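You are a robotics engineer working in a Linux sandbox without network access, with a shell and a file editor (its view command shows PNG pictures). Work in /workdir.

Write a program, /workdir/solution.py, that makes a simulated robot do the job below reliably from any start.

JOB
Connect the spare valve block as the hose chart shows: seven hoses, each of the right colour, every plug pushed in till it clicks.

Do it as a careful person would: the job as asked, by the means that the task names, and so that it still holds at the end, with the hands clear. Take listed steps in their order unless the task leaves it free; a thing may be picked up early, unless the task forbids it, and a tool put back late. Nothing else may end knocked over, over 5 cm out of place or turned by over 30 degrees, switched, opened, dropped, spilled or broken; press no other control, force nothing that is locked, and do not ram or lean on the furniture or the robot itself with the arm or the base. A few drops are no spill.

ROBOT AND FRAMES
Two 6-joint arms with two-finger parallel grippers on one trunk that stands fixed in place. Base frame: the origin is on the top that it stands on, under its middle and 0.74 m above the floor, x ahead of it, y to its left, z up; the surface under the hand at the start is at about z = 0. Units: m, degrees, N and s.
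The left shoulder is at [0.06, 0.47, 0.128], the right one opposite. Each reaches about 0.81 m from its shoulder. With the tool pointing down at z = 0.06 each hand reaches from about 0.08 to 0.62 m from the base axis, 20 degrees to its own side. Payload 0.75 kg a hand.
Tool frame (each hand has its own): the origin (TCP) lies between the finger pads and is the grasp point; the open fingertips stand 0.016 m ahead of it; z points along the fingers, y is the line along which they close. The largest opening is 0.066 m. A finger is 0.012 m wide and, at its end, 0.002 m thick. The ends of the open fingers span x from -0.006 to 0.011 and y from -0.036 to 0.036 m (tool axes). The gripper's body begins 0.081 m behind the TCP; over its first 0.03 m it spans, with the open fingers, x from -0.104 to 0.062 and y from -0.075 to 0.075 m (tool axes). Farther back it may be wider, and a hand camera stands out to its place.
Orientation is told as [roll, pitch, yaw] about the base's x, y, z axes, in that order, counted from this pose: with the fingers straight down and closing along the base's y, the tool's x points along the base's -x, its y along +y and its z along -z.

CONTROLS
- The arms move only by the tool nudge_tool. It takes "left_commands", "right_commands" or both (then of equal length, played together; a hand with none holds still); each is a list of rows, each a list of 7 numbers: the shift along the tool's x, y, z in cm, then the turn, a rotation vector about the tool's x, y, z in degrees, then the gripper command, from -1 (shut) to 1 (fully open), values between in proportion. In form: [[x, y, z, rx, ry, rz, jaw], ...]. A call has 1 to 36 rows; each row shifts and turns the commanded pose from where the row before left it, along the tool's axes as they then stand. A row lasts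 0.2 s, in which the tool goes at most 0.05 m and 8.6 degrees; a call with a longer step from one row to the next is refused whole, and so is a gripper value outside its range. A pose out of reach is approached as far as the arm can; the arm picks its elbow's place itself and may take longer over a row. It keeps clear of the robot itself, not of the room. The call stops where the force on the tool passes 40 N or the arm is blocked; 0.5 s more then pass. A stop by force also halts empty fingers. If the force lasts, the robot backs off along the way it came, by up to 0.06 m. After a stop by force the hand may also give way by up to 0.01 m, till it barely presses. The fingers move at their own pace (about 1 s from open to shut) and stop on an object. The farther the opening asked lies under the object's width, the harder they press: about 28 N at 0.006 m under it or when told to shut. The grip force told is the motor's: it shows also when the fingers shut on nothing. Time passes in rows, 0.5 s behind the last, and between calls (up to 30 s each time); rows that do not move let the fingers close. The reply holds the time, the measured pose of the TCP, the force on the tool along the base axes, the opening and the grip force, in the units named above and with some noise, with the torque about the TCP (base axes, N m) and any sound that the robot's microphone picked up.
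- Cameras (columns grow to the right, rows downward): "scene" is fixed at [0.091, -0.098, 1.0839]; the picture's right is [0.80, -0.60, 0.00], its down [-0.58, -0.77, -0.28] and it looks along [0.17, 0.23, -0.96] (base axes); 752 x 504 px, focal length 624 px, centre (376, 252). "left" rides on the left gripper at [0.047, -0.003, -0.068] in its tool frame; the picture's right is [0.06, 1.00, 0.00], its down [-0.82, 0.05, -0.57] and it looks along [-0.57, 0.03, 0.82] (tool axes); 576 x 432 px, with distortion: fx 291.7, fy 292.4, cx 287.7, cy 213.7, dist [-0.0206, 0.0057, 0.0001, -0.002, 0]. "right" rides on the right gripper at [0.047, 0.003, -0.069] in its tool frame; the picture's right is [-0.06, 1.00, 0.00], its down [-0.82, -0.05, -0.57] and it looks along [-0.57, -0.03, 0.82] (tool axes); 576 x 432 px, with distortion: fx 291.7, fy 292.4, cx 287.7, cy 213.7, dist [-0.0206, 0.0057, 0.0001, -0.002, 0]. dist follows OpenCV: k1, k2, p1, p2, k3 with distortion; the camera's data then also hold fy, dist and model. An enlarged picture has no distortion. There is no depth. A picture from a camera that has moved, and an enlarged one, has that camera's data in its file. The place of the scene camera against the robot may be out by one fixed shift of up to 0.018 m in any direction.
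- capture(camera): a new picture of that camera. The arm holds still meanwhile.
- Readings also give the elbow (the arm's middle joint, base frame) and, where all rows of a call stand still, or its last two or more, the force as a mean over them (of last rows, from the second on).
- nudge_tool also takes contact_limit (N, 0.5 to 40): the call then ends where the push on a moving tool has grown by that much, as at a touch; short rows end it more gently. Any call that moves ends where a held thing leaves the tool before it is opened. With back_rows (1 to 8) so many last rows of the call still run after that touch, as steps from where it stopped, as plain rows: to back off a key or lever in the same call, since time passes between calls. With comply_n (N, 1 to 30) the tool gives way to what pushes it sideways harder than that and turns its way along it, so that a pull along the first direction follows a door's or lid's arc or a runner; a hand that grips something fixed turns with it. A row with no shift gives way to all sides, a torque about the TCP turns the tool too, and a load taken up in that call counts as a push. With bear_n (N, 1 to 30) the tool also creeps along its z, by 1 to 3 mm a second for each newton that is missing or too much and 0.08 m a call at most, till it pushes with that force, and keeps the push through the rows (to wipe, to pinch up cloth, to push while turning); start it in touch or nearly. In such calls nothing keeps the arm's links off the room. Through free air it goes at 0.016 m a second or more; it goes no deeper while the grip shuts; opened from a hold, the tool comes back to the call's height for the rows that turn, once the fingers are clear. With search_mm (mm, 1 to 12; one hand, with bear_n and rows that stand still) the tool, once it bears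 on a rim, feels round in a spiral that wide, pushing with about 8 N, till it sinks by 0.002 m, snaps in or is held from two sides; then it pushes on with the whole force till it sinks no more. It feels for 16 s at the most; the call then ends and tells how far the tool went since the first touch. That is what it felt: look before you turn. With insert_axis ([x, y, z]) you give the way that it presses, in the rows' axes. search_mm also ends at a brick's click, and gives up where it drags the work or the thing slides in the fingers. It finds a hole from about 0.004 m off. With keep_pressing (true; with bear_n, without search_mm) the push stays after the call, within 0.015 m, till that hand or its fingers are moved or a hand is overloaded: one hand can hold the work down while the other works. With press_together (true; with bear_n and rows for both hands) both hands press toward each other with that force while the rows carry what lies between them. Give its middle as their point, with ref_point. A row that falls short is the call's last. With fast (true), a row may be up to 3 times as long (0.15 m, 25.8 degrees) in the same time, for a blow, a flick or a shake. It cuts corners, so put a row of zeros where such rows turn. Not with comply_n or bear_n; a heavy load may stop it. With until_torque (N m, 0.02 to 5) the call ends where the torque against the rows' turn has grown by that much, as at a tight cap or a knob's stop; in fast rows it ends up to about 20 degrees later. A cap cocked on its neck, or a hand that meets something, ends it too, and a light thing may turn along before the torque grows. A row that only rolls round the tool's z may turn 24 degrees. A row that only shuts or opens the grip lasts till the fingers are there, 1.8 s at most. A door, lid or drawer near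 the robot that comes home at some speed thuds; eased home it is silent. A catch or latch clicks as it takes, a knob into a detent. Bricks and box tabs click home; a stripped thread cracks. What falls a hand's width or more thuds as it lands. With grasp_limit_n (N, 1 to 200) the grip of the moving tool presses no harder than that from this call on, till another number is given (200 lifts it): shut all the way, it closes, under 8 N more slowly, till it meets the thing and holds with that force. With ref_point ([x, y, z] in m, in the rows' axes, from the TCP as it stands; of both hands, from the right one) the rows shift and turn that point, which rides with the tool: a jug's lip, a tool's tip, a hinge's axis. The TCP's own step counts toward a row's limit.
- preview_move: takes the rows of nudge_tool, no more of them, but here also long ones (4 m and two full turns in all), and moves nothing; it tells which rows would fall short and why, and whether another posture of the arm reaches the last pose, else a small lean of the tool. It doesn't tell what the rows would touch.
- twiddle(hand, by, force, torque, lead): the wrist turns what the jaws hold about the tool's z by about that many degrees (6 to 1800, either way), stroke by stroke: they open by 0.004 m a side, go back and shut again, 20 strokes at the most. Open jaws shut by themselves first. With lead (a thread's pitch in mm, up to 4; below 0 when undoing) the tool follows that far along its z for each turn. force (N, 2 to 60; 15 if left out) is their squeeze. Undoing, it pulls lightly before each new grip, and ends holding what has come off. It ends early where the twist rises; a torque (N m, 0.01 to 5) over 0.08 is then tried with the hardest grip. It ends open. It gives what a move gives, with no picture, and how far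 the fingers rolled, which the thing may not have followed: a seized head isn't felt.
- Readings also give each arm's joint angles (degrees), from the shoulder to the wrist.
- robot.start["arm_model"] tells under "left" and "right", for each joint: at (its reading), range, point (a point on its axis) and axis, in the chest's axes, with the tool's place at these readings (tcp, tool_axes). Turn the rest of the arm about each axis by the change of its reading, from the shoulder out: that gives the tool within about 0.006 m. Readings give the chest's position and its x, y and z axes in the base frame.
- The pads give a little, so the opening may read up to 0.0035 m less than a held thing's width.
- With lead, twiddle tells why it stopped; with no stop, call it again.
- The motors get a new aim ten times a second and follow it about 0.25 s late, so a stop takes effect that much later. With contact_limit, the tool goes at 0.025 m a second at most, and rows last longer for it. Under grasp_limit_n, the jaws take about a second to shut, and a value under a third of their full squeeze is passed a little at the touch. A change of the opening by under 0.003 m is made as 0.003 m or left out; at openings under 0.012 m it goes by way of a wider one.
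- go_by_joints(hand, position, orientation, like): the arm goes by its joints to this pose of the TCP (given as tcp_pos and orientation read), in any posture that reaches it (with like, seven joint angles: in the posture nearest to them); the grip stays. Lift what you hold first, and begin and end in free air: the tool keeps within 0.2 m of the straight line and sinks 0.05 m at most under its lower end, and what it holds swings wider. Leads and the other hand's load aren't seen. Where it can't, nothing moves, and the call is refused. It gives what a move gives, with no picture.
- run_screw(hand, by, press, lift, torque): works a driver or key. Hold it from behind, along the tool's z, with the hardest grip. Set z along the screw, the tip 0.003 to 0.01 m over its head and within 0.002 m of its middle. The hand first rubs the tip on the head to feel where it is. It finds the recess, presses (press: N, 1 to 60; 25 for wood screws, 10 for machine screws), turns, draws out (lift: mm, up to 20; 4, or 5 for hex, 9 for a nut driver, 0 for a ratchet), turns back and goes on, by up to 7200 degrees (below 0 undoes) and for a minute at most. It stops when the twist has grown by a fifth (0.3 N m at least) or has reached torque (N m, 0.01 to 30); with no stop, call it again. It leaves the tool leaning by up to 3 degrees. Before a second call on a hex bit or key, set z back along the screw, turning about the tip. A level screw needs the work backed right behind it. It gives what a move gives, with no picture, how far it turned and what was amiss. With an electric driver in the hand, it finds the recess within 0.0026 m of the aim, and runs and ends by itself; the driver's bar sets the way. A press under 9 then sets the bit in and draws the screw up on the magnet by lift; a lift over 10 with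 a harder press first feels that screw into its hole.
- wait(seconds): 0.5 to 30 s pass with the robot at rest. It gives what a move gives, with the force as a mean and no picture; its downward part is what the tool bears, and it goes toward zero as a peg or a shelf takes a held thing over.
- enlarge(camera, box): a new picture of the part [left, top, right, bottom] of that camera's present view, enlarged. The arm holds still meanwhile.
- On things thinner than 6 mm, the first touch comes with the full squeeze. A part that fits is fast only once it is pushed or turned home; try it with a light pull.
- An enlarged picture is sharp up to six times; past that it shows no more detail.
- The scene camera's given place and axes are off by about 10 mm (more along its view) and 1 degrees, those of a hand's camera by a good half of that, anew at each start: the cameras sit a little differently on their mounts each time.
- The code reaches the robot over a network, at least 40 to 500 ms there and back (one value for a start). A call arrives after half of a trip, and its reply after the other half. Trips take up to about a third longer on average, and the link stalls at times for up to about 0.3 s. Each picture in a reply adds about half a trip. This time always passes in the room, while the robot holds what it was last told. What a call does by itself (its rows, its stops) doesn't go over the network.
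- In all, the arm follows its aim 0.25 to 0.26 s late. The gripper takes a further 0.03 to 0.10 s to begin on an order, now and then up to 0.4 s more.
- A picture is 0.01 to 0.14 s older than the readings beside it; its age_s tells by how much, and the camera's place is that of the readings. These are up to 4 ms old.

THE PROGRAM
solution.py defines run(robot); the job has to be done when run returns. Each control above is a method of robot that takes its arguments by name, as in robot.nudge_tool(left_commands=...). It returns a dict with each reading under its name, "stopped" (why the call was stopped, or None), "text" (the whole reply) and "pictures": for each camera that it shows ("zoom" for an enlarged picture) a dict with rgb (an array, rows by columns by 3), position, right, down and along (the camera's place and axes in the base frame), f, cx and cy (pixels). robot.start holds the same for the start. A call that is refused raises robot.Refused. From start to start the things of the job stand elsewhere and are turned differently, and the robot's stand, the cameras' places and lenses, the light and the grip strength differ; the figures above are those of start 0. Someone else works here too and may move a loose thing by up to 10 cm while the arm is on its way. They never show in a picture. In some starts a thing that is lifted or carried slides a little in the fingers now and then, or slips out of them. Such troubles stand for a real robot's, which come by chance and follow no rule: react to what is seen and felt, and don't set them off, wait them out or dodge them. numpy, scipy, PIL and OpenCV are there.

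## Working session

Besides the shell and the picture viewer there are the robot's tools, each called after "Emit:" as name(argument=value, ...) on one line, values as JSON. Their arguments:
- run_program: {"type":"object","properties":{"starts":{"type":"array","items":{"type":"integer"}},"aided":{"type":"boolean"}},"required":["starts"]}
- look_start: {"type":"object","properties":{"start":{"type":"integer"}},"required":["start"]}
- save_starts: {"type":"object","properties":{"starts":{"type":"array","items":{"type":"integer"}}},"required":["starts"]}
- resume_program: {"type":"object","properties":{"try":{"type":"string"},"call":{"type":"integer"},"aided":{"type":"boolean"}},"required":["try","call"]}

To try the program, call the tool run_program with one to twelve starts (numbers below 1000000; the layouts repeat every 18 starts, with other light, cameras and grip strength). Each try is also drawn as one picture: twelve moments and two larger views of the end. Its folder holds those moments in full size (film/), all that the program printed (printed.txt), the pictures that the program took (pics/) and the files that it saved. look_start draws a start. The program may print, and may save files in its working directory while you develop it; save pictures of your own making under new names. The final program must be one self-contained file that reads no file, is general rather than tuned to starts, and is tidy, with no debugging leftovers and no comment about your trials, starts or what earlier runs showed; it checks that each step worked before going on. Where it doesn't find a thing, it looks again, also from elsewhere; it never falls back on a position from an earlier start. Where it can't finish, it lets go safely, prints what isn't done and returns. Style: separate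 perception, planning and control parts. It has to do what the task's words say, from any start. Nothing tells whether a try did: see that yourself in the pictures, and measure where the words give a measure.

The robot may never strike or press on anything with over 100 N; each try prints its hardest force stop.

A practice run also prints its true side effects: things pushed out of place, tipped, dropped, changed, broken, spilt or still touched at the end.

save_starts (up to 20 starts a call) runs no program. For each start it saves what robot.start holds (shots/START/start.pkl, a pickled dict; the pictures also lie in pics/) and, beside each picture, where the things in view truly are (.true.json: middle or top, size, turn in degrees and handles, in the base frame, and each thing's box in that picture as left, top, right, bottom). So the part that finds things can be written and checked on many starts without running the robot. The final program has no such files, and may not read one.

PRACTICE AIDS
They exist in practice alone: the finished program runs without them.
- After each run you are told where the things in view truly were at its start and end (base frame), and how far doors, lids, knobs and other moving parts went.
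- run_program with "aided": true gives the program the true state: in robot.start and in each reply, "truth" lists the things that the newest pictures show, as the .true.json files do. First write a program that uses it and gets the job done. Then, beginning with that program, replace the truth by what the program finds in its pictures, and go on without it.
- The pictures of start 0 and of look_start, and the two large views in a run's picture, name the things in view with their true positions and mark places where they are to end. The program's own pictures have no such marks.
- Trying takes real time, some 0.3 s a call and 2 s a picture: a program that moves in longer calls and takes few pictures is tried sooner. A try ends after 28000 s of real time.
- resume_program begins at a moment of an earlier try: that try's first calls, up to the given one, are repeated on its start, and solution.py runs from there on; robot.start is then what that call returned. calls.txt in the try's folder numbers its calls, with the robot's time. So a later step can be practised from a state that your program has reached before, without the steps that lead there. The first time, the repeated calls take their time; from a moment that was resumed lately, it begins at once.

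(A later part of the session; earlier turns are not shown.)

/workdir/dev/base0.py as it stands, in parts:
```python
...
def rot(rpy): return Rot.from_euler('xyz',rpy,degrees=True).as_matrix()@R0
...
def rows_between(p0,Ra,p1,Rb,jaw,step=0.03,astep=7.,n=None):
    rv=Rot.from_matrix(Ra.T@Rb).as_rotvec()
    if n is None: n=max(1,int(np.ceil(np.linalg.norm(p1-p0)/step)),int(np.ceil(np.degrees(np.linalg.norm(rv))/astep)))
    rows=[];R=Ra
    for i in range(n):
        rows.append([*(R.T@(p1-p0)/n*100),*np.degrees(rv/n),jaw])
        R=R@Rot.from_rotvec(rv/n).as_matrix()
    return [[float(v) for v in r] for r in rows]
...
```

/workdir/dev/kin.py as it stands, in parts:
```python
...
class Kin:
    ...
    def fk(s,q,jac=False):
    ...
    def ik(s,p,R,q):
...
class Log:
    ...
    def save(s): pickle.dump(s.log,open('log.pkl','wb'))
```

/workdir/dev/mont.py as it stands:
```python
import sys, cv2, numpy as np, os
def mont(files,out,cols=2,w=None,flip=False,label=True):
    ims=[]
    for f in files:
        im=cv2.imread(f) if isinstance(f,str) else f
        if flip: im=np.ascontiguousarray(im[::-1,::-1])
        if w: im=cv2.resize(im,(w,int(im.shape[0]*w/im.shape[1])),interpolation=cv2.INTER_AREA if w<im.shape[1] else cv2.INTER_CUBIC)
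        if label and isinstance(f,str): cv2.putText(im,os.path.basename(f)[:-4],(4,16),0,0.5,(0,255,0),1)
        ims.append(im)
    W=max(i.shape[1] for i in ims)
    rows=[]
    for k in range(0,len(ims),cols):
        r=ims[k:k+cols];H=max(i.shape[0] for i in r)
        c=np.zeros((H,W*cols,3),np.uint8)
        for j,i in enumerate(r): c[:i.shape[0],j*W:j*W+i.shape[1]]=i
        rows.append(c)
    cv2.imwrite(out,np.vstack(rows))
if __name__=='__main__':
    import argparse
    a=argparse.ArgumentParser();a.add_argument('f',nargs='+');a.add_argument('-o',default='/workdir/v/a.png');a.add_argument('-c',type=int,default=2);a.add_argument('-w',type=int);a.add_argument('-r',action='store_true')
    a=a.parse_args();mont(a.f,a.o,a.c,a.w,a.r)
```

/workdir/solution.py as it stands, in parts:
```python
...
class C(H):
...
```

View /workdir/v/a.png

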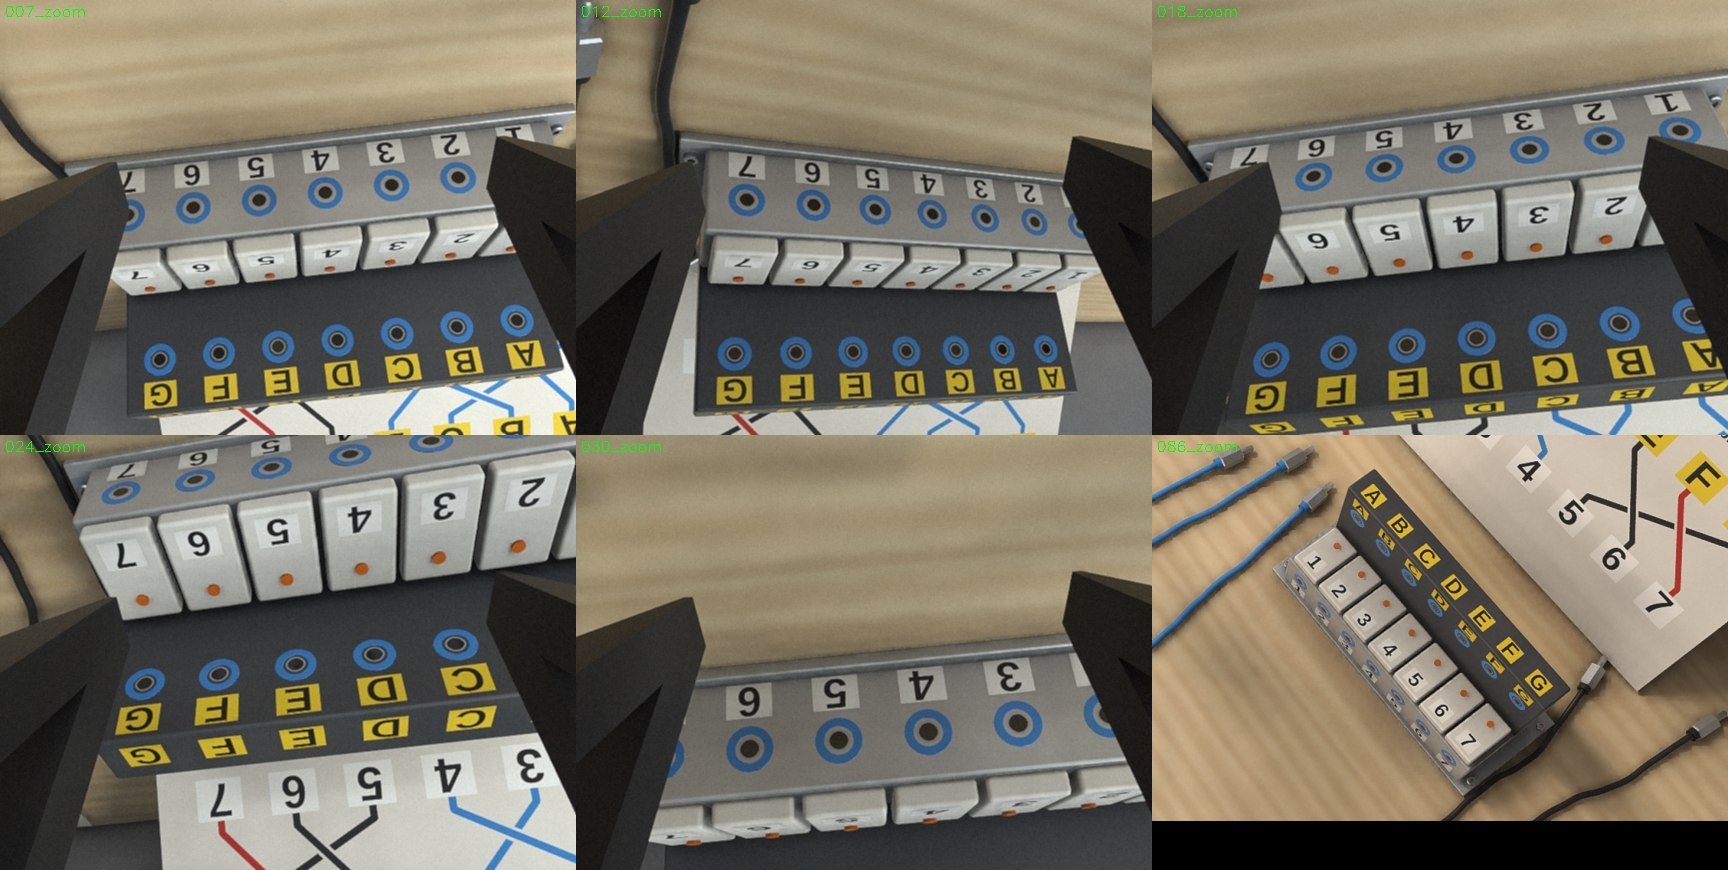

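```bash
cd /workdir; cat > dev/an2.py <<'EOF'
import sys;sys.path.insert(0,'dev')
import cv2,json,numpy as np
from scipy.optimize import least_squares
from scipy.spatial.transform import Rotation as Rot
from scipy import ndimage as ndi
D='runs/004_start0/pics/'
def blobs(mask,amin):
    mask=ndi.binary_fill_holes(mask)
    n,l,st,c=cv2.connectedComponentsWithStats(mask.astype(np.uint8))
    return [(c[i]+0.5,st[i,4]) for i in range(1,n) if st[i,4]>amin]
# hand-picked rough pixel of first and last feature in each row
V={'007':{'lo':[(5,193,207),(4,259,200),(3,325,193),(2,391,185),(1,458,178)],'up':[(6,160,359),(5,218,353),(4,277,346),(3,337,340),(2,397,333),(1,456,327),(0,516,320)],'yl':[(6,160,394),(5,221,388),(4,281,381),(3,342,374),(2,402,368),(1,463,361),(0,524,355)],'bt':[(6,150,289),(5,209,283),(4,269,276),(3,330,269),(2,390,262),(1,450,255)]},
'012':{'lo':[(6,170,200),(5,237,205),(4,299,210),(3,356,214),(2,409,218),(1,458,222)],'up':[(6,158,353),(5,220,353),(4,277,352),(3,330,351),(2,380,350),(1,426,349),(0,470,349)],'yl':[(6,158,390),(5,221,388),(4,279,386),(3,333,384),(2,384,382),(1,431,380),(0,476,379)],'bt':[(6,162,279),(5,223,281),(4,281,282),(3,334,284),(2,384,286),(1,430,287),(0,474,288)]},
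'018':{'lo':[(5,161,176),(4,232,167),(3,304,158),(2,377,149),(1,452,140),(0,528,131)],'up':[(6,119,358),(5,186,352),(4,255,345),(3,324,338),(2,395,330),(1,467,323)],'yl':[(6,114,398),(5,185,391),(4,256,384),(3,329,377),(2,402,369),(1,476,362)],'bt':[(5,180,270),(4,247,262),(3,315,255),(2,384,247),(1,454,239)]},
'024':{'lo':[(6,120,57),(5,195,45),(4,271,32),(3,350,19)],'up':[(5,219,239),(4,295,229),(3,374,219),(2,454,209)],'yl':[(6,138,284),(5,217,275),(4,298,265),(3,381,255),(2,467,244)],'bt':[(6,142,165),(5,213,155),(4,286,144),(3,361,133),(2,438,122),(1,517,111)],'yt':[(6,143,321),(5,222,312),(4,303,303),(3,386,293),(2,470,283)]},
'030':{'lo':[(5,173,314),(4,263,306),(3,352,297),(2,442,288)]}}
obs=[];cams={}
for k,v in V.items():
    im=cv2.imread(D+k+'_zoom.png').astype(float);b,g,r=im[...,0],im[...,1],im[...,2]
    cams[k]=json.load(open(D+k+'_zoom.json'))
    M={'lo':b-r>45,'up':b-r>45,'yl':r-b>80,'yt':r-b>80,'bt':(r-g>45)}
    for t,l in v.items():
        m=M[t]
        if t[0]=='y': m=ndi.binary_closing(m,iterations=2)
        B=blobs(m,15)
        for i,x,y in l:
            c=min(B,key=lambda c:np.hypot(c[0][0]-x,c[0][1]-y))[0]
            if np.hypot(c[0]-x,c[1]-y)<4: obs.append((k,t,i,c))
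ks=list(V)
def model(g,t,i):
    p=0.03;y=(3-i)*p
    return {'lo':[0,y,0],'up':[g[0],y,g[1]],'yl':[g[0],y,g[2]],'bt':[g[3],y,g[4]],'yt':[g[5],y,g[6]]}[t]
def res(x):
    out=[]
    for k,t,i,c in obs:
        j=ks.index(k);C=cams[k];v=x[7+6*j:13+6*j]
        R=Rot.from_rotvec(v[3:]).as_matrix()@np.array([C['right'],C['down'],C['along']]).T
        P=R.T@(np.array(model(x,t,i))-(np.array(C['position'])+v[:3]))
        out+=[C['f']*P[0]/P[2]+C['cx']-c[0],C['f']*P[1]/P[2]+C['cy']-c[1]]
    return np.array(out)
x0=np.r_[0.05,0.06,0.08,0.035,0.03,0.06,0.09,np.tile([-0.41,-0.02,-0.035,0,0,0],5)]
s=least_squares(lambda x:np.r_[res(x),x[10::6]*3,x[11::6]*3],x0,loss='soft_l1',f_scale=0.5)
print(np.round(s.x[:7]*1000,2),np.std(res(s.x)),len(obs))
for j,k in enumerate(ks):
    v=s.x[7+6*j:13+6*j];C=cams[k]
    Rr=Rot.from_rotvec(v[3:]);cam=np.array(C['position'])
    print(k,'block origin as read',np.round(cam-Rr.inv().apply(cam+v[:3]),4),np.round(np.degrees(-v[3:]),2), 'cam in block',np.round(cam+v[:3],4),cam)
EOF
python3 dev/an2.py
```

```text
[49.   57.8  74.62 33.81 25.18 59.41 84.33] 0.3302707921846094 99
007 block origin as read [0.3764 0.0149 0.0294] [-3.94  5.14  0.54] cam in block [-0.2114 -0.0191  0.1056] [0.1755 0.0018 0.1546]
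012 block origin as read [ 0.3793 -0.0005  0.0285] [-3.7   3.65 -0.13] cam in block [-0.2068 -0.1147  0.107 ] [ 0.1797 -0.1071  0.1556]
018 block origin as read [0.3752 0.0274 0.0443] [-1.73  5.89  3.68] cam in block [-0.1533  0.0012  0.1545] [0.2387 0.0242 0.2138]
024 block origin as read [0.3777 0.0254 0.0568] [-0.52  5.56  5.54] cam in block [-0.0955 -0.0162  0.1941] [0.3033 0.0028 0.2593]
030 block origin as read [0.3888 0.0173 0.0266] [-3.64  0.01 -0.2 ] cam in block [-0.1633 -0.0208  0.0606] [0.2255 0.001  0.0884]
```

```bash
cd /workdir; cat > dev/an3.py <<'EOF'
import cv2,json,numpy as np
D='runs/004_start0/pics/'
C=json.load(open(D+'086_zoom.json'));im=cv2.imread(D+'086_zoom.png').astype(float);b,g,r=im[...,0],im[...,1],im[...,2]
R=np.array([C['right'],C['down'],C['along']]).T;p=np.array(C['position'])
def hit(u,v,z):
    d=R@np.array([(u-C['cx'])/C['f'],(v-C['cy'])/C['f'],1]);return p+d*(z-p[2])/d[2]
n,l,st,c=cv2.connectedComponentsWithStats(((r-g>55)&(g>50)).astype(np.uint8))
P=np.array([hit(*(c[i]+.5),0.062) for i in range(1,n) if 10<st[i,4]<100 and c[i][0]<480 and c[i][1]>100])
print(P,np.linalg.norm(np.diff(P,axis=0),axis=1),np.linalg.norm(P[0]-P[-1])/6)
k=752/576
for u,v,t in [(1320,497,[0.482,0.201]),(1295,462,[0.491,0.244]),(1235,460,[0.445,0.282]),(1710,726,[0.618,-0.183])]:
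    print(hit((u-1152)*k,(v-435)*k,0.007),t)
EOF
python3 dev/an3.py
```

```text
[[ 0.45812296  0.12684058  0.062     ]
 [ 0.45842712  0.09201015  0.062     ]
 [ 0.45867393  0.05753677  0.062     ]
 [ 0.45887236  0.02279004  0.062     ]
 [ 0.45931297 -0.01190435  0.062     ]
 [ 0.45955837 -0.04675153  0.062     ]
 [ 0.45995489 -0.08162583  0.062     ]] [0.03483176 0.03447426 0.0347473  0.03469719 0.03484804 0.03487655] 0.0347457427292659
[0.49663573 0.18788586 0.007     ] [0.482, 0.201]
[0.50041563 0.23132452 0.007     ] [0.491, 0.244]
[0.45486212 0.26816891 0.007     ] [0.445, 0.282]
[ 0.63913713 -0.20263636  0.007     ] [0.618, -0.183]
```

```bash
cd /workdir; cat >> dev/an2.py <<'EOF'
S=0.034/0.03
def rect(k,o,u,v,W,H,res):
    j=ks.index(k);C=cams[k];w=s.x[7+6*j:13+6*j]
    R=Rot.from_rotvec(w[3:]).as_matrix()@np.array([C['right'],C['down'],C['along']]).T;p=(np.array(C['position'])+w[:3])*S
    a,b=np.meshgrid((np.arange(W)-W/2+.5)*res,(np.arange(H)-H/2+.5)*res)
    P=(np.array(o)+a[...,None]*u+b[...,None]*v-p)@R
    im=cv2.remap(cv2.imread(D+k+'_zoom.png'),(C['f']*P[...,0]/P[...,2]+C['cx']-.5).astype('f4'),(C['f']*P[...,1]/P[...,2]+C['cy']-.5).astype('f4'),cv2.INTER_CUBIC)
    for t in range(-100,101,5):
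        x=int(W/2+t/1000/res);y=int(H/2+t/1000/res)
        cv2.line(im,(x,0),(x,8 if t%10 else 16),(0,255,0));cv2.line(im,(0,y),(8 if t%10 else 16,y),(0,255,0))
    cv2.drawMarker(im,(W//2,H//2),(0,0,255));return im
g=s.x[:7]*S;print(g)
Y=np.array([0,-1,0]);Z=np.array([0,0,-1]);X=np.array([-1,0,0])
cv2.imwrite('v/a.png',np.hstack([rect('007',[0,0,0],Y,Z,400,800,1e-4),rect('018',[g[0],0,g[1]],Y,Z,400,800,1e-4),rect('024',[0.03,0,g[4]-0.002],Y,X,400,800,1e-4),rect('024',[g[5],0,g[6]],Y,X,400,800,1e-4)]))
EOF
python3 dev/an2.py | tail -1
```

```text
 0.0955735 ]
```

View /workdir/v/a.png

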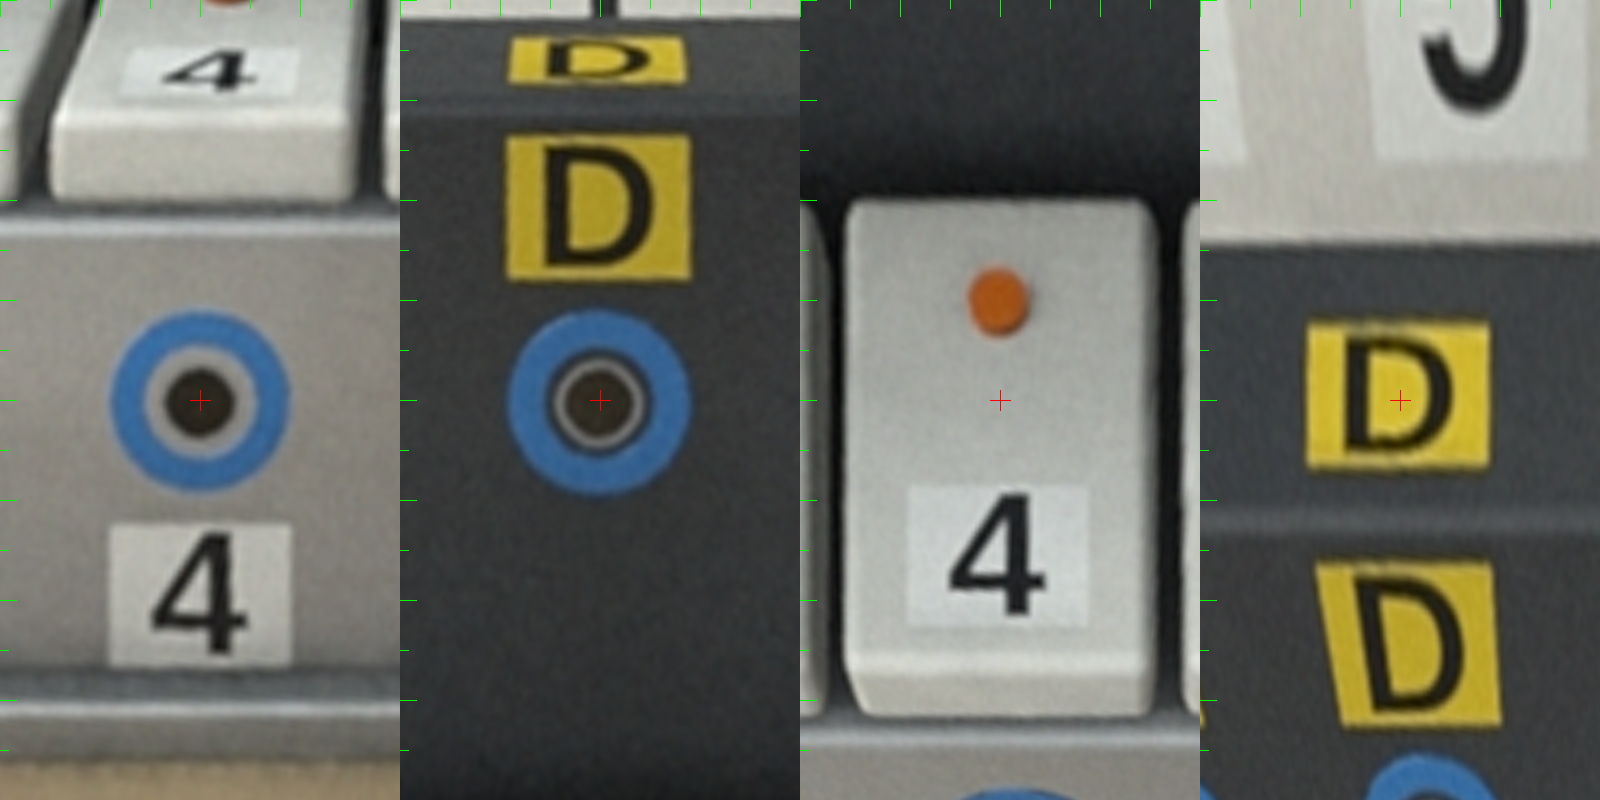

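```bash
cd /workdir; mkdir -p src; cat > src/a_geometry.py <<'EOF'
import itertools

import cv2
import numpy as np
from scipy import ndimage
from scipy.optimize import least_squares
from scipy.spatial.transform import Rotation

# ----------------------------------------------------------------------------
# Geometry
# ----------------------------------------------------------------------------

TOOL_DOWN = np.diag([-1.0, 1.0, -1.0])
UP = np.array([0.0, 0.0, 1.0])


def unit(v):
    return np.asarray(v, float) / np.linalg.norm(v)


def turn(vector):
    return Rotation.from_rotvec(vector).as_matrix()


def turn_vector(matrix):
    return Rotation.from_matrix(matrix).as_rotvec()


def euler(roll, pitch, yaw):
    return Rotation.from_euler("xyz", [roll, pitch, yaw], degrees=True).as_matrix()


def pose(position=(0, 0, 0), rotation=np.eye(3)):
    matrix = np.eye(4)
    matrix[:3, :3], matrix[:3, 3] = rotation, position
    return matrix


def small_pose(six):
    return pose(six[:3], turn(six[3:]))


def inverse(matrix):
    return pose(-matrix[:3, :3].T @ matrix[:3, 3], matrix[:3, :3].T)


def apply(matrix, points):
    return np.asarray(points, float) @ matrix[:3, :3].T + matrix[:3, 3]


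def difference(to, of):
    """Shift and turn, in the outer frame, that take one pose to another."""
    return np.r_[to[:3, 3] - of[:3, 3], turn_vector(to[:3, :3] @ of[:3, :3].T)]


def wrap(degrees):
    return (degrees + 180.0) % 360.0 - 180.0


def heading(vector):
    return np.degrees(np.arctan2(vector[1], vector[0]))


def direction(degrees):
    return np.array([np.cos(np.radians(degrees)), np.sin(np.radians(degrees)), 0.0])


EOF
cat > src/b_view.py <<'EOF'
# ----------------------------------------------------------------------------
# Perception: pictures
# ----------------------------------------------------------------------------

class View:
    """One picture with its lens model and the camera pose that the robot reports."""

    def __init__(self, picture):
        self.rgb = np.asarray(picture["rgb"], np.float32)
        axes = np.array([picture["right"], picture["down"], picture["along"]]).T
        self.reported = pose(picture["position"], Rotation.from_matrix(axes).as_matrix())
        self.focal = np.array([picture["f"], picture.get("fy", picture["f"])])
        self.centre = np.array([picture["cx"], picture["cy"]]) - 0.5
        self.dist = np.asarray(picture.get("dist", np.zeros(5)), float)
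        self.size = np.array(self.rgb.shape[1::-1])

    def _distort(self, x, y):
        k1, k2, p1, p2, _ = self.dist
        r2 = np.minimum(x * x + y * y, 4.0)
        gain = 1 + k1 * r2 + k2 * r2 * r2
        return np.stack([x * gain + 2 * p1 * x * y + p2 * (r2 + 2 * x * x),
                         y * gain + p1 * (r2 + 2 * y * y) + 2 * p2 * x * y], -1)

    def pixels(self, points):
        """Pixels of points given in the camera's frame."""
        depth = np.maximum(points[..., 2], 1e-4)
        return self._distort(points[..., 0] / depth, points[..., 1] / depth) * self.focal + self.centre

    def rays(self, pixels):
        """Directions (of depth one) in the camera's frame through these pixels."""
        seen = (np.asarray(pixels, float) - self.centre) / self.focal
        ideal = seen.copy()
        for _ in range(4):
            ideal += seen - self._distort(ideal[..., 0], ideal[..., 1])
        return np.concatenate([ideal, np.ones(ideal.shape[:-1] + (1,))], -1)

    def shows(self, pixels, margin=0):
        return np.all((pixels >= margin) & (pixels <= self.size - 1 - margin), -1)

    def sample(self, points, image=None):
        """The picture's values at a grid of camera-frame points, and where they are valid."""
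        pixels = self.pixels(points).astype(np.float32)
        image = self.rgb if image is None else image
        return cv2.remap(image, pixels, None, cv2.INTER_LINEAR, borderMode=cv2.BORDER_REPLICATE), self.shows(pixels)


def log_colour(rgb):
    return np.log(rgb + np.float32(14.0))


def blueness(rgb):
    logs = log_colour(rgb)
    return logs[..., 2] - logs[..., 0]


def yellowness(rgb):
    logs = log_colour(rgb)
    return (logs[..., 0] + logs[..., 1]) / 2 - logs[..., 2]


def redness(rgb):
    logs = log_colour(rgb)
    return logs[..., 0] - logs[..., 1]


def lightness(rgb):
    return log_colour(rgb).mean(-1)


def plane_grid(centre, across, along, half_width, half_height, step):
    """Points of a rectangle in space, as rows by columns by 3."""
    columns = np.arange(-round(half_width / step), round(half_width / step) + 1) * step
    rows = np.arange(-round(half_height / step), round(half_height / step) + 1) * step
    return centre + columns[None, :, None] * across + rows[:, None, None] * along


def peak(score):
    """Sub-pixel (column, row) and height of a score map's maximum; None if it lies on the border."""
    row, column = np.unravel_index(np.argmax(score), score.shape)
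    if not (0 < row < score.shape[0] - 1 and 0 < column < score.shape[1] - 1):
        return None

    def vertex(a, b, c):
        return 0.5 * (a - c) / min(a - 2 * b + c, -1e-9)
    return (np.array([column + vertex(*score[row, column - 1:column + 2]),
                      row + vertex(*score[row - 1:row + 2, column])]), float(score[row, column]))


EOF
cat > src/c_block.py <<'EOF'
# ----------------------------------------------------------------------------
# Perception: the valve block
# Its frame: origin in the mouth of port 4, x into the ports, y to the left, z up.
# ----------------------------------------------------------------------------

PITCH = 0.034
LOWER_ROW_HEIGHT = 0.032
UPPER_ROW = np.array([0.0555, 0.0, 0.0655])
NUMBERS, LETTERS = "1234567", "ABCDEFG"
PORTS = {name: np.array([0.0, (3 - i) * PITCH, 0.0]) + UPPER_ROW * (row is LETTERS)
         for row in (NUMBERS, LETTERS) for i, name in enumerate(row)}
MARK_STEP = 0.0005


class Mark:
    """A flat feature of the block that can be matched in a picture."""

    def __init__(self, kind, port, offset, on_top=False):
        self.kind, self.port = kind, port
        self.centre = PORTS[port] + offset
        self.across = np.array([0.0, 1.0, 0.0])
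        self.along = np.array([1.0, 0.0, 0.0]) if on_top else UP
        self.normal = UP if on_top else np.array([-1.0, 0.0, 0.0])
        self.channel = {"ring": blueness, "yellow": yellowness, "white": lightness, "button": redness}[kind]
        self.half = {"ring": (0.011, 0.011), "button": (0.006, 0.006)}.get(kind, (0.012, 0.0095))
        x, y, _ = np.moveaxis(plane_grid(0, *np.eye(3)[:2], *self.half, MARK_STEP), -1, 0)
        radius = np.hypot(x, y)
        inside = {"ring": np.minimum(0.009 - radius, radius - 0.0055),
                  "button": 0.003 - radius}.get(kind, np.minimum(0.009 - abs(x), 0.0072 - abs(y)))
        self.template = np.clip(0.5 + inside / 0.001, 0, 1).astype(np.float32)

    def match(self, view, block, reach):
        """Pixel and quality of this mark near where the block's pose (in the camera) puts it."""
        centre = apply(block, self.centre)
        if -unit(centre) @ block[:3, :3] @ self.normal < 0.25 or not view.shows(view.pixels(centre), 4):
            return None
        grid = plane_grid(self.centre, self.across, self.along, self.half[0] + reach, self.half[1] + reach, MARK_STEP)
        patch = self.channel(view.sample(apply(block, grid))[0])
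        if self.kind in ("yellow", "white"):
            patch = cv2.morphologyEx(patch, cv2.MORPH_CLOSE, np.ones((9, 9), np.uint8))
        found = peak(cv2.matchTemplate(patch, self.template, cv2.TM_CCOEFF_NORMED))
        if found is None or found[1] < 0.8:
            return None
        shift = found[0] * MARK_STEP - reach
        return view.pixels(apply(block, self.centre + shift[0] * self.across + shift[1] * self.along)), found[1]


MARKS = ([Mark("ring", port, 0.0) for port in PORTS]
         + [Mark("yellow", port, [0, 0, 0.0192]) for port in LETTERS]
         + [Mark("yellow", port, [0.0118, 0, 0.030], on_top=True) for port in LETTERS]
         + [Mark("white", port, [0, 0, -0.0192]) for port in NUMBERS]
         + [Mark("button", port, [0.0383, 0, 0.0285], on_top=True) for port in NUMBERS])


def fit_block(view, guess, points, pixels, spread, noise=0.5):
    """Robust pose of the block in the camera from matched points, held loosely to the guess."""
    points, pixels = np.array(points), np.array(pixels)
    pivot = pose(points.mean(0))

    def moved(six):
        return guess @ pivot @ small_pose(six) @ inverse(pivot)

    def misfit(six):
        return np.r_[((view.pixels(apply(moved(six), points)) - pixels) / noise).ravel(), six / spread]
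    six = np.zeros(6)
    for scale in (20.0, 2.0):
        six = least_squares(misfit, six, loss="cauchy", f_scale=scale, x_scale=spread, max_nfev=25).x
    block = moved(six)
    return block, np.linalg.norm(view.pixels(apply(block, points)) - pixels, axis=1)


def track_block(view, guess, reach=0.013):
    """Refine the block's pose in the camera. Returns it with the marks that agree, or None."""
    block, spread = guess, np.array([0.01] * 3 + [0.04] * 3)
    for reach in (reach, 0.004):
        found = [(mark, mark.match(view, block, reach)) for mark in MARKS]
        found = [(mark, hit[0]) for mark, hit in found if hit]
        if len(found) < 4:
            return None
        block, errors = fit_block(view, block, [m.centre for m, _ in found], [p for _, p in found], spread)
    good = [mark for (mark, _), error in zip(found, errors) if error < 1.5]
    return (block, good) if len(good) >= 4 else None


def ring_centres(view):
    """Pixels of the closed blue rings in a picture."""
    blue = cv2.GaussianBlur(blueness(view.rgb), (0, 0), 0.7)
    centres = []
    for level in np.median(blue) + np.arange(0.2, 1.3, 0.15):
        contours, tree = cv2.findContours((blue > level).astype(np.uint8), cv2.RETR_CCOMP, cv2.CHAIN_APPROX_NONE)
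        for contour, links in zip(contours, tree[0] if contours else []):
            area = cv2.contourArea(contour)
            if links[2] < 0 or not 60 < area < 6000 or not 0.15 < cv2.contourArea(contours[links[2]]) / area < 0.7:
                continue
            centre, axes, _ = cv2.fitEllipse(contour)
            if abs(area / (np.pi / 4 * axes[0] * axes[1]) - 1) < 0.06 and all(
                    np.linalg.norm(c - centre) > 4 for c in centres):
                centres.append(np.array(centre))
    return np.array(centres).reshape(-1, 2)


def find_block(view):
    """The block's pose in the camera with no guess; it counts only if both of its ends are seen."""
    rings = ring_centres(view)
    if len(rings) < 7:
        return None
    rays = view.rays(rings) @ view.reported[:3, :3].T
    eye, model = view.reported[:3, 3], np.array(list(PORTS.values()))
    gaps = np.linalg.norm(rings[:, None] - rings, axis=2) + np.eye(len(rings)) * 1e6
    spread, best = np.array([0.03] * 3 + [0.15] * 3), (0, None)
    for a in np.argsort(np.linalg.norm(rings - rings.mean(0), axis=1))[:5]:
        pair = sorted([a, int(np.argmin(gaps[a]))], key=lambda i: -rays[i, 1] / np.linalg.norm(rays[i]))
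        level = rays[pair] / np.linalg.norm(rays[pair].mean(0))
        left, right = eye + level * PITCH / np.linalg.norm(level[0] - level[1])
        for port in NUMBERS[:-1] + LETTERS[:-1]:
            block, matched = inverse(view.reported) @ pose(left - PORTS[port]), []
            for gate in (0.4, 0.4, 0.25, 0.1):
                distance = np.linalg.norm(view.pixels(apply(block, model))[:, None] - rings, axis=2)
                matched = np.flatnonzero(distance.min(1) < gate * gaps[a].min())
                if len(matched) < 3:
                    break
                block, _ = fit_block(view, block, model[matched], rings[distance.argmin(1)[matched]], spread, 2.0)
            if len(matched) > best[0] and {0, 6} <= set(matched % 7):
                best = (len(matched), block)
    tracked = track_block(view, best[1]) if best[0] >= 7 else None
    return tracked if tracked and len(tracked[1]) >= 16 else None


EOF
cat > dev/lib.py <<'EOF'
import glob,json,pickle,sys,os,time
sys.path.insert(0,'/workdir/dev')
for _f in sorted(glob.glob('/workdir/src/[a-y]_*.py')): exec(compile(open(_f).read(),_f,'exec'))
from mont import mont
from plot import plot,grid
np.set_printoptions(precision=4,suppress=True,linewidth=160)
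def load(path):
    p=json.load(open(path[:-4]+'.json'));p['rgb']=cv2.imread(path)[...,::-1];return View(p)
def bgr(v): return np.ascontiguousarray(np.clip(v.rgb if hasattr(v,'rgb') else v,0,255).astype(np.uint8)[...,::-1])
def rpy(R): return Rotation.from_matrix(R).as_euler('xyz',degrees=True)
def drawblock(im,v,B,good=()):
    for m in MARKS:
        p=v.pixels(apply(B,m.centre))
        if v.shows(p): cv2.circle(im,tuple(np.round(p*8).astype(int)),16,(0,255,0) if m in good else (0,0,255),-1,cv2.LINE_AA,3)
    return im
EOF
cat > dev/t1.py <<'EOF'
from lib import *
ims=[]
for f in ['006_right','011_right','017_right','023_right','029_right','007_zoom']:
    v=load(f'runs/004_start0/pics/{f}.png');t=time.time();r=find_block(v);im=bgr(v)
    for c in ring_centres(v): cv2.circle(im,tuple(c.astype(int)),12,(255,0,255))
    if r: W=v.reported@r[0];print(f,W[:3,3],rpy(W[:3,:3]),len(r[1]),time.time()-t);drawblock(im,v,*r)
    ims.append(im)
mont(ims,'v/a.png',3)
EOF
python3 dev/t1.py
```

```text
006_right [0.4034 0.0167 0.0126] [-3.964   5.147   0.3577] 23 0.8949334621429443
011_right [0.406  0.0139 0.0115] [-3.6721  3.4284 -0.2911] 21 1.196338415145874
023_right [0.3875 0.0285 0.0299] [-0.522   6.0559  5.3598] 32 1.1319160461425781
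029_right [0.4108 0.0195 0.0184] [-3.5363  4.86   -0.2867] 22 1.0456266403198242
007_zoom [0.4032 0.0166 0.0126] [-3.987   5.1667  0.3237] 31 1.0226151943206787
```

View /workdir/v/a.png

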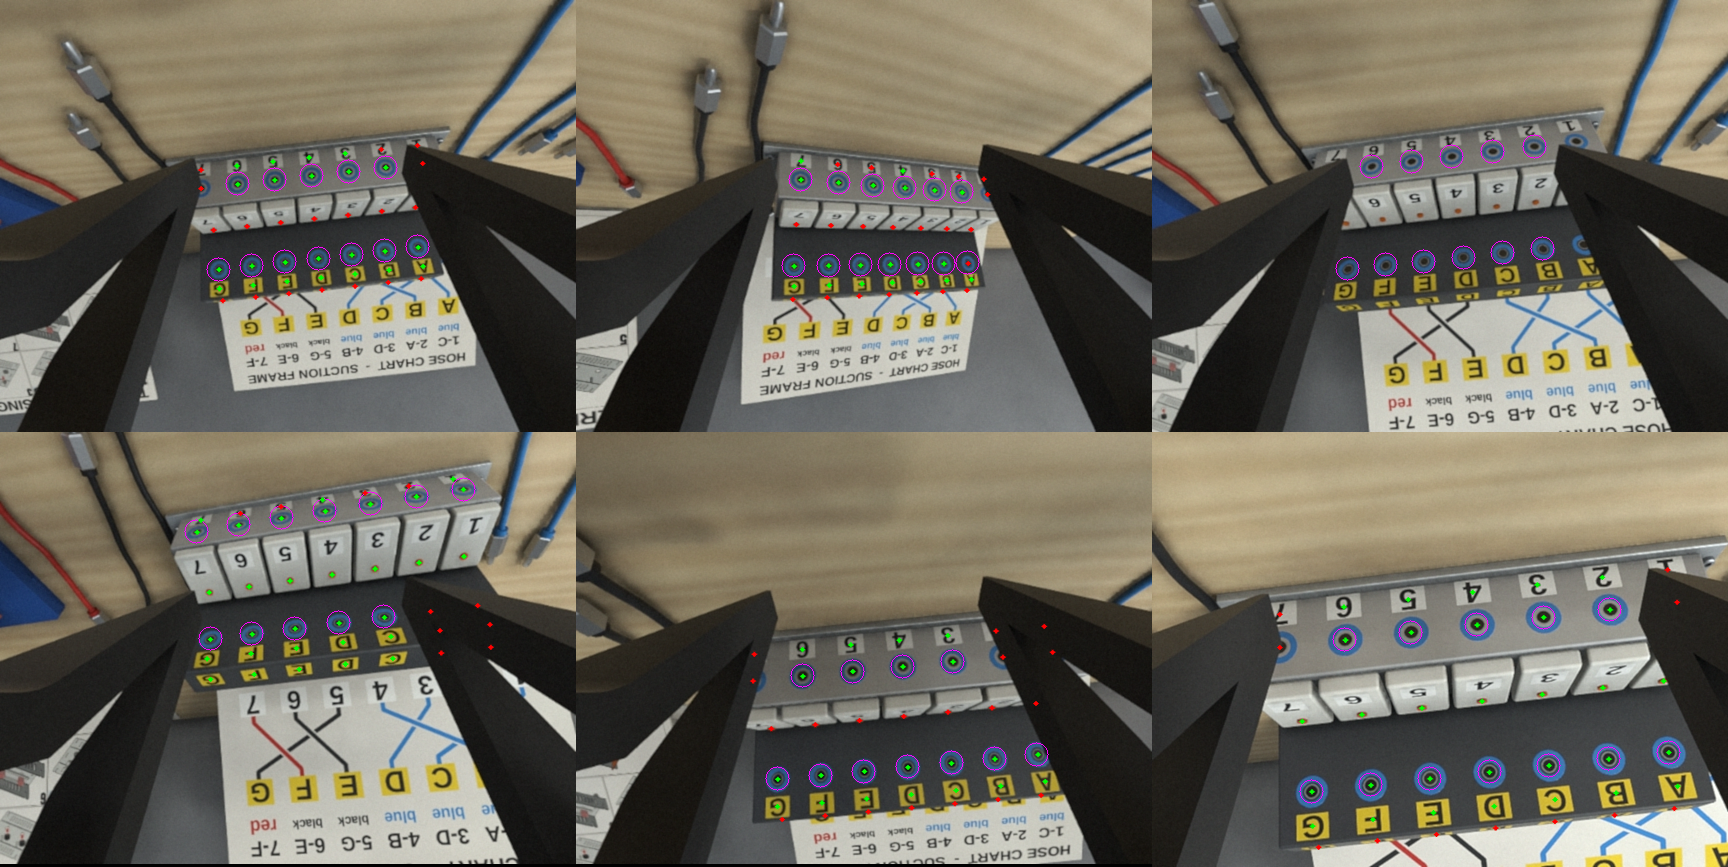

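```bash
cd /workdir; cat > dev/base1.py <<'EOF'
class C(H):
    def __init__(s,robot,name):
        super().__init__(robot,name); s.k=Kin(robot.start,name); s.cp=s.p.copy(); s.cR=s.R.copy(); s.qc=s.k.ik(s.cp,s.cR,s.k.at); s.rec=[]
    def cmd(s,p,R,still=0,**k):
        rows=rows_between(s.cp,s.cR,np.array(p),R,s.jaw)+[[0,0,0,0,0,0,s.jaw]]*still
        s.rows(rows,**k); s.cp=np.array(p); s.cR=R; s.qc=s.k.ik(s.cp,s.cR,s.qc)
    def cmdq(s,q,**k): s.cmd(*s.k.fk(q),**k)
EOF
cat dev/base0.py dev/kin.py dev/base1.py > solution.py; cat >> solution.py <<'EOF'
def run(robot):
    robot=Log(robot)
    L=C(robot,'left');R=C(robot,'right')
    for A,B,sg in((L,R,1),(R,L,-1)):
        B.cmd([0.25,-0.35*sg,0.27],rot([0,0,0]))
        y0=0.035
        for p,e in [([0.25,0.03,0.12],[0,-30,0]),([0.25,0.12,0.12],[0,-25,-20]),([0.28,0.2,0.08],[0,-20,-45]),([0.2,0.3,0.15],[0,-30,-50]),([0.33,0.25,0.16],[0,-10,-55]),([0.32,0.06,0.16],[0,0,0]),([0.36,0.06,0.16],[0,-15,0]),([0.33,0.06,0.06],[0,-20,0]),([0.33,0.06,0.06],[0,0,0]),([0.33,0.06,0.06],[0,-40,0]),([0.30,0.03,0.1],[-20,-25,0]),([0.30,0.08,0.1],[15,-25,0]),([0.25,0.03,0.1],[0,-25,20]),([0.2,0.1,0.06],[0,-20,0]),([0.3,0.15,0.25],[0,0,-20]),([0.25,0.03,0.12],[0,-30,0])]:
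            A.cmd([p[0],sg*p[1]+(0.03 if sg<0 else 0),p[2]],rot([e[0]*sg,e[1],e[2]*sg]),still=2)
            robot.capture(camera=A.n)
        A.cmd([0.25,0.2*sg,0.27],rot([0,0,0]))
    robot.save()
EOF
```

```text
(no output)
```

Emit:
run_program(starts=[0,9,14], aided=true)

```text
start 0: the program ran to its end; ended at 90 s after 68 calls; force stops 0; side effects: none; picture: runs/006_start0/film.png
truly, at the start (base frame, m): blue air hose middle [0.329, 0.375, 0.004]; hose plug middle [0.192, 0.409, 0.007], turned -104.0 degrees; hose plug middle [0.466, 0.341, 0.007], turned -104.0 degrees; blue air hose middle [0.306, 0.305, 0.004]; hose plug middle [0.167, 0.329, 0.007], turned -100.0 degrees; hose plug middle [0.445, 0.282, 0.007], turned -100.0 degrees; blue air hose middle [0.351, 0.256, 0.004]; hose plug middle [0.21, 0.269, 0.007], turned -95.0 degrees; hose plug middle [0.491, 0.244, 0.007], turned -95.0 degrees; blue air hose middle [0.341, 0.187, 0.004]; hose plug middle [0.201, 0.173, 0.007], turned -84.0 degrees; hose plug middle [0.482, 0.201, 0.007], turned -84.0 degrees; black air hose middle [0.479, -0.163, 0.004]; hose plug middle [0.341, -0.134, 0.007], turned -103.0 degrees; hose plug middle [0.618, -0.183, 0.007], turned -95.0 degrees; black air hose middle [0.431, -0.104, 0.004]
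truly, at the end (base frame, m): blue air hose middle [0.329, 0.375, 0.004]; hose plug middle [0.192, 0.409, 0.007], turned -104.0 degrees; hose plug middle [0.466, 0.341, 0.007], turned -104.0 degrees; blue air hose middle [0.306, 0.305, 0.004]; hose plug middle [0.167, 0.329, 0.007], turned -100.0 degrees; hose plug middle [0.445, 0.282, 0.007], turned -100.0 degrees; blue air hose middle [0.351, 0.256, 0.004]; hose plug middle [0.21, 0.269, 0.007], turned -95.0 degrees; hose plug middle [0.491, 0.244, 0.007], turned -95.0 degrees; blue air hose middle [0.341, 0.187, 0.004]; hose plug middle [0.201, 0.173, 0.007], turned -84.0 degrees; hose plug middle [0.482, 0.201, 0.007], turned -84.0 degrees; black air hose middle [0.479, -0.163, 0.004]; hose plug middle [0.341, -0.134, 0.007], turned -103.0 degrees; hose plug middle [0.618, -0.183, 0.007], turned -95.0 degrees; black air hose middle [0.431, -0.104, 0.004]

start 9: the program ran to its end; ended at 100 s after 68 calls; force stops 0; side effects: none; picture: runs/006_start9/film.png
truly, at the start (base frame, m): blue air hose middle [0.507, 0.316, 0.004]; hose plug middle [0.372, 0.356, 0.007], turned -107.0 degrees; hose plug middle [0.642, 0.275, 0.007], turned -107.0 degrees; blue air hose middle [0.409, 0.248, 0.004]; hose plug middle [0.268, 0.243, 0.007], turned -88.0 degrees; hose plug middle [0.55, 0.252, 0.007], turned -88.0 degrees; blue air hose middle [0.503, 0.174, 0.004]; hose plug middle [0.364, 0.155, 0.007], turned -85.0 degrees; hose plug middle [0.641, 0.204, 0.007], turned -75.0 degrees; blue air hose middle [0.404, 0.129, 0.004]; hose plug middle [0.265, 0.109, 0.007], turned -84.0 degrees; hose plug middle [0.542, 0.159, 0.007], turned -76.0 degrees; black air hose middle [0.382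, -0.16, 0.004]; hose plug middle [0.243, -0.14, 0.007], turned -98.0 degrees; hose plug middle [0.522, -0.18, 0.007], turned -98.0 degrees; black air hose middle [0.405, -0.221, 0.004]
truly, at the end (base frame, m): blue air hose middle [0.507, 0.316, 0.004]; hose plug middle [0.372, 0.356, 0.007], turned -107.0 degrees; hose plug middle [0.642, 0.275, 0.007], turned -107.0 degrees; blue air hose middle [0.409, 0.248, 0.004]; hose plug middle [0.268, 0.243, 0.007], turned -88.0 degrees; hose plug middle [0.55, 0.252, 0.007], turned -88.0 degrees; blue air hose middle [0.503, 0.174, 0.004]; hose plug middle [0.364, 0.155, 0.007], turned -85.0 degrees; hose plug middle [0.641, 0.204, 0.007], turned -75.0 degrees; blue air hose middle [0.404, 0.129, 0.004]; hose plug middle [0.265, 0.109, 0.007], turned -84.0 degrees; hose plug middle [0.542, 0.159, 0.007], turned -76.0 degrees; black air hose middle [0.382, -0.16, 0.004]; hose plug middle [0.243, -0.14, 0.007], turned -98.0 degrees; hose plug middle [0.522, -0.18, 0.007], turned -98.0 degrees; black air hose middle [0.405, -0.221, 0.004]

start 14: the program ran to its end; ended at 77 s after 68 calls; force stops 0; side effects: none; picture: runs/006_start14/film.png
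truly, at the start (base frame, m): blue air hose middle [0.524, 0.232, 0.004]; hose plug middle [0.383, 0.227, 0.007], turned -88.0 degrees; hose plug middle [0.665, 0.236, 0.007], turned -88.0 degrees; blue air hose middle [0.394, 0.265, 0.004]; hose plug middle [0.253, 0.266, 0.007], turned -90.0 degrees; hose plug middle [0.535, 0.265, 0.007], turned -90.0 degrees; blue air hose middle [0.356, 0.207, 0.004]; hose plug middle [0.215, 0.211, 0.007], turned -92.0 degrees; hose plug middle [0.497, 0.203, 0.007], turned -92.0 degrees; blue air hose middle [0.316, 0.142, 0.004]; hose plug middle [0.175, 0.135, 0.007], turned -87.0 degrees; hose plug middle [0.457, 0.149, 0.007], turned -87.0 degrees; black air hose middle [0.382, -0.176, 0.004]; hose plug middle [0.242, -0.167, 0.007], turned -94.0 degrees; hose plug middle [0.523, -0.186, 0.007], turned -94.0 degrees; black air hose middle [0.391, -0.245, 0.004]
truly, at the end (base frame, m): blue air hose middle [0.524, 0.232, 0.004]; hose plug middle [0.383, 0.227, 0.007], turned -88.0 degrees; hose plug middle [0.665, 0.236, 0.007], turned -88.0 degrees; blue air hose middle [0.394, 0.265, 0.004]; hose plug middle [0.253, 0.266, 0.007], turned -90.0 degrees; blue air hose middle [0.356, 0.207, 0.004]; hose plug middle [0.215, 0.211, 0.007], turned -92.0 degrees; blue air hose middle [0.316, 0.142, 0.004]; hose plug middle [0.175, 0.135, 0.007], turned -87.0 degrees; hose plug middle [0.457, 0.149, 0.007], turned -87.0 degrees; black air hose middle [0.382, -0.176, 0.004]; hose plug middle [0.242, -0.167, 0.007], turned -94.0 degrees; hose plug middle [0.523, -0.186, 0.007], turned -94.0 degrees; black air hose middle [0.391, -0.245, 0.004]; hose plug middle [0.25, -0.246, 0.007], turned -90.0 degrees; hose plug middle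 [0.532, -0.245, 0.007], turned -90.0 degrees
```

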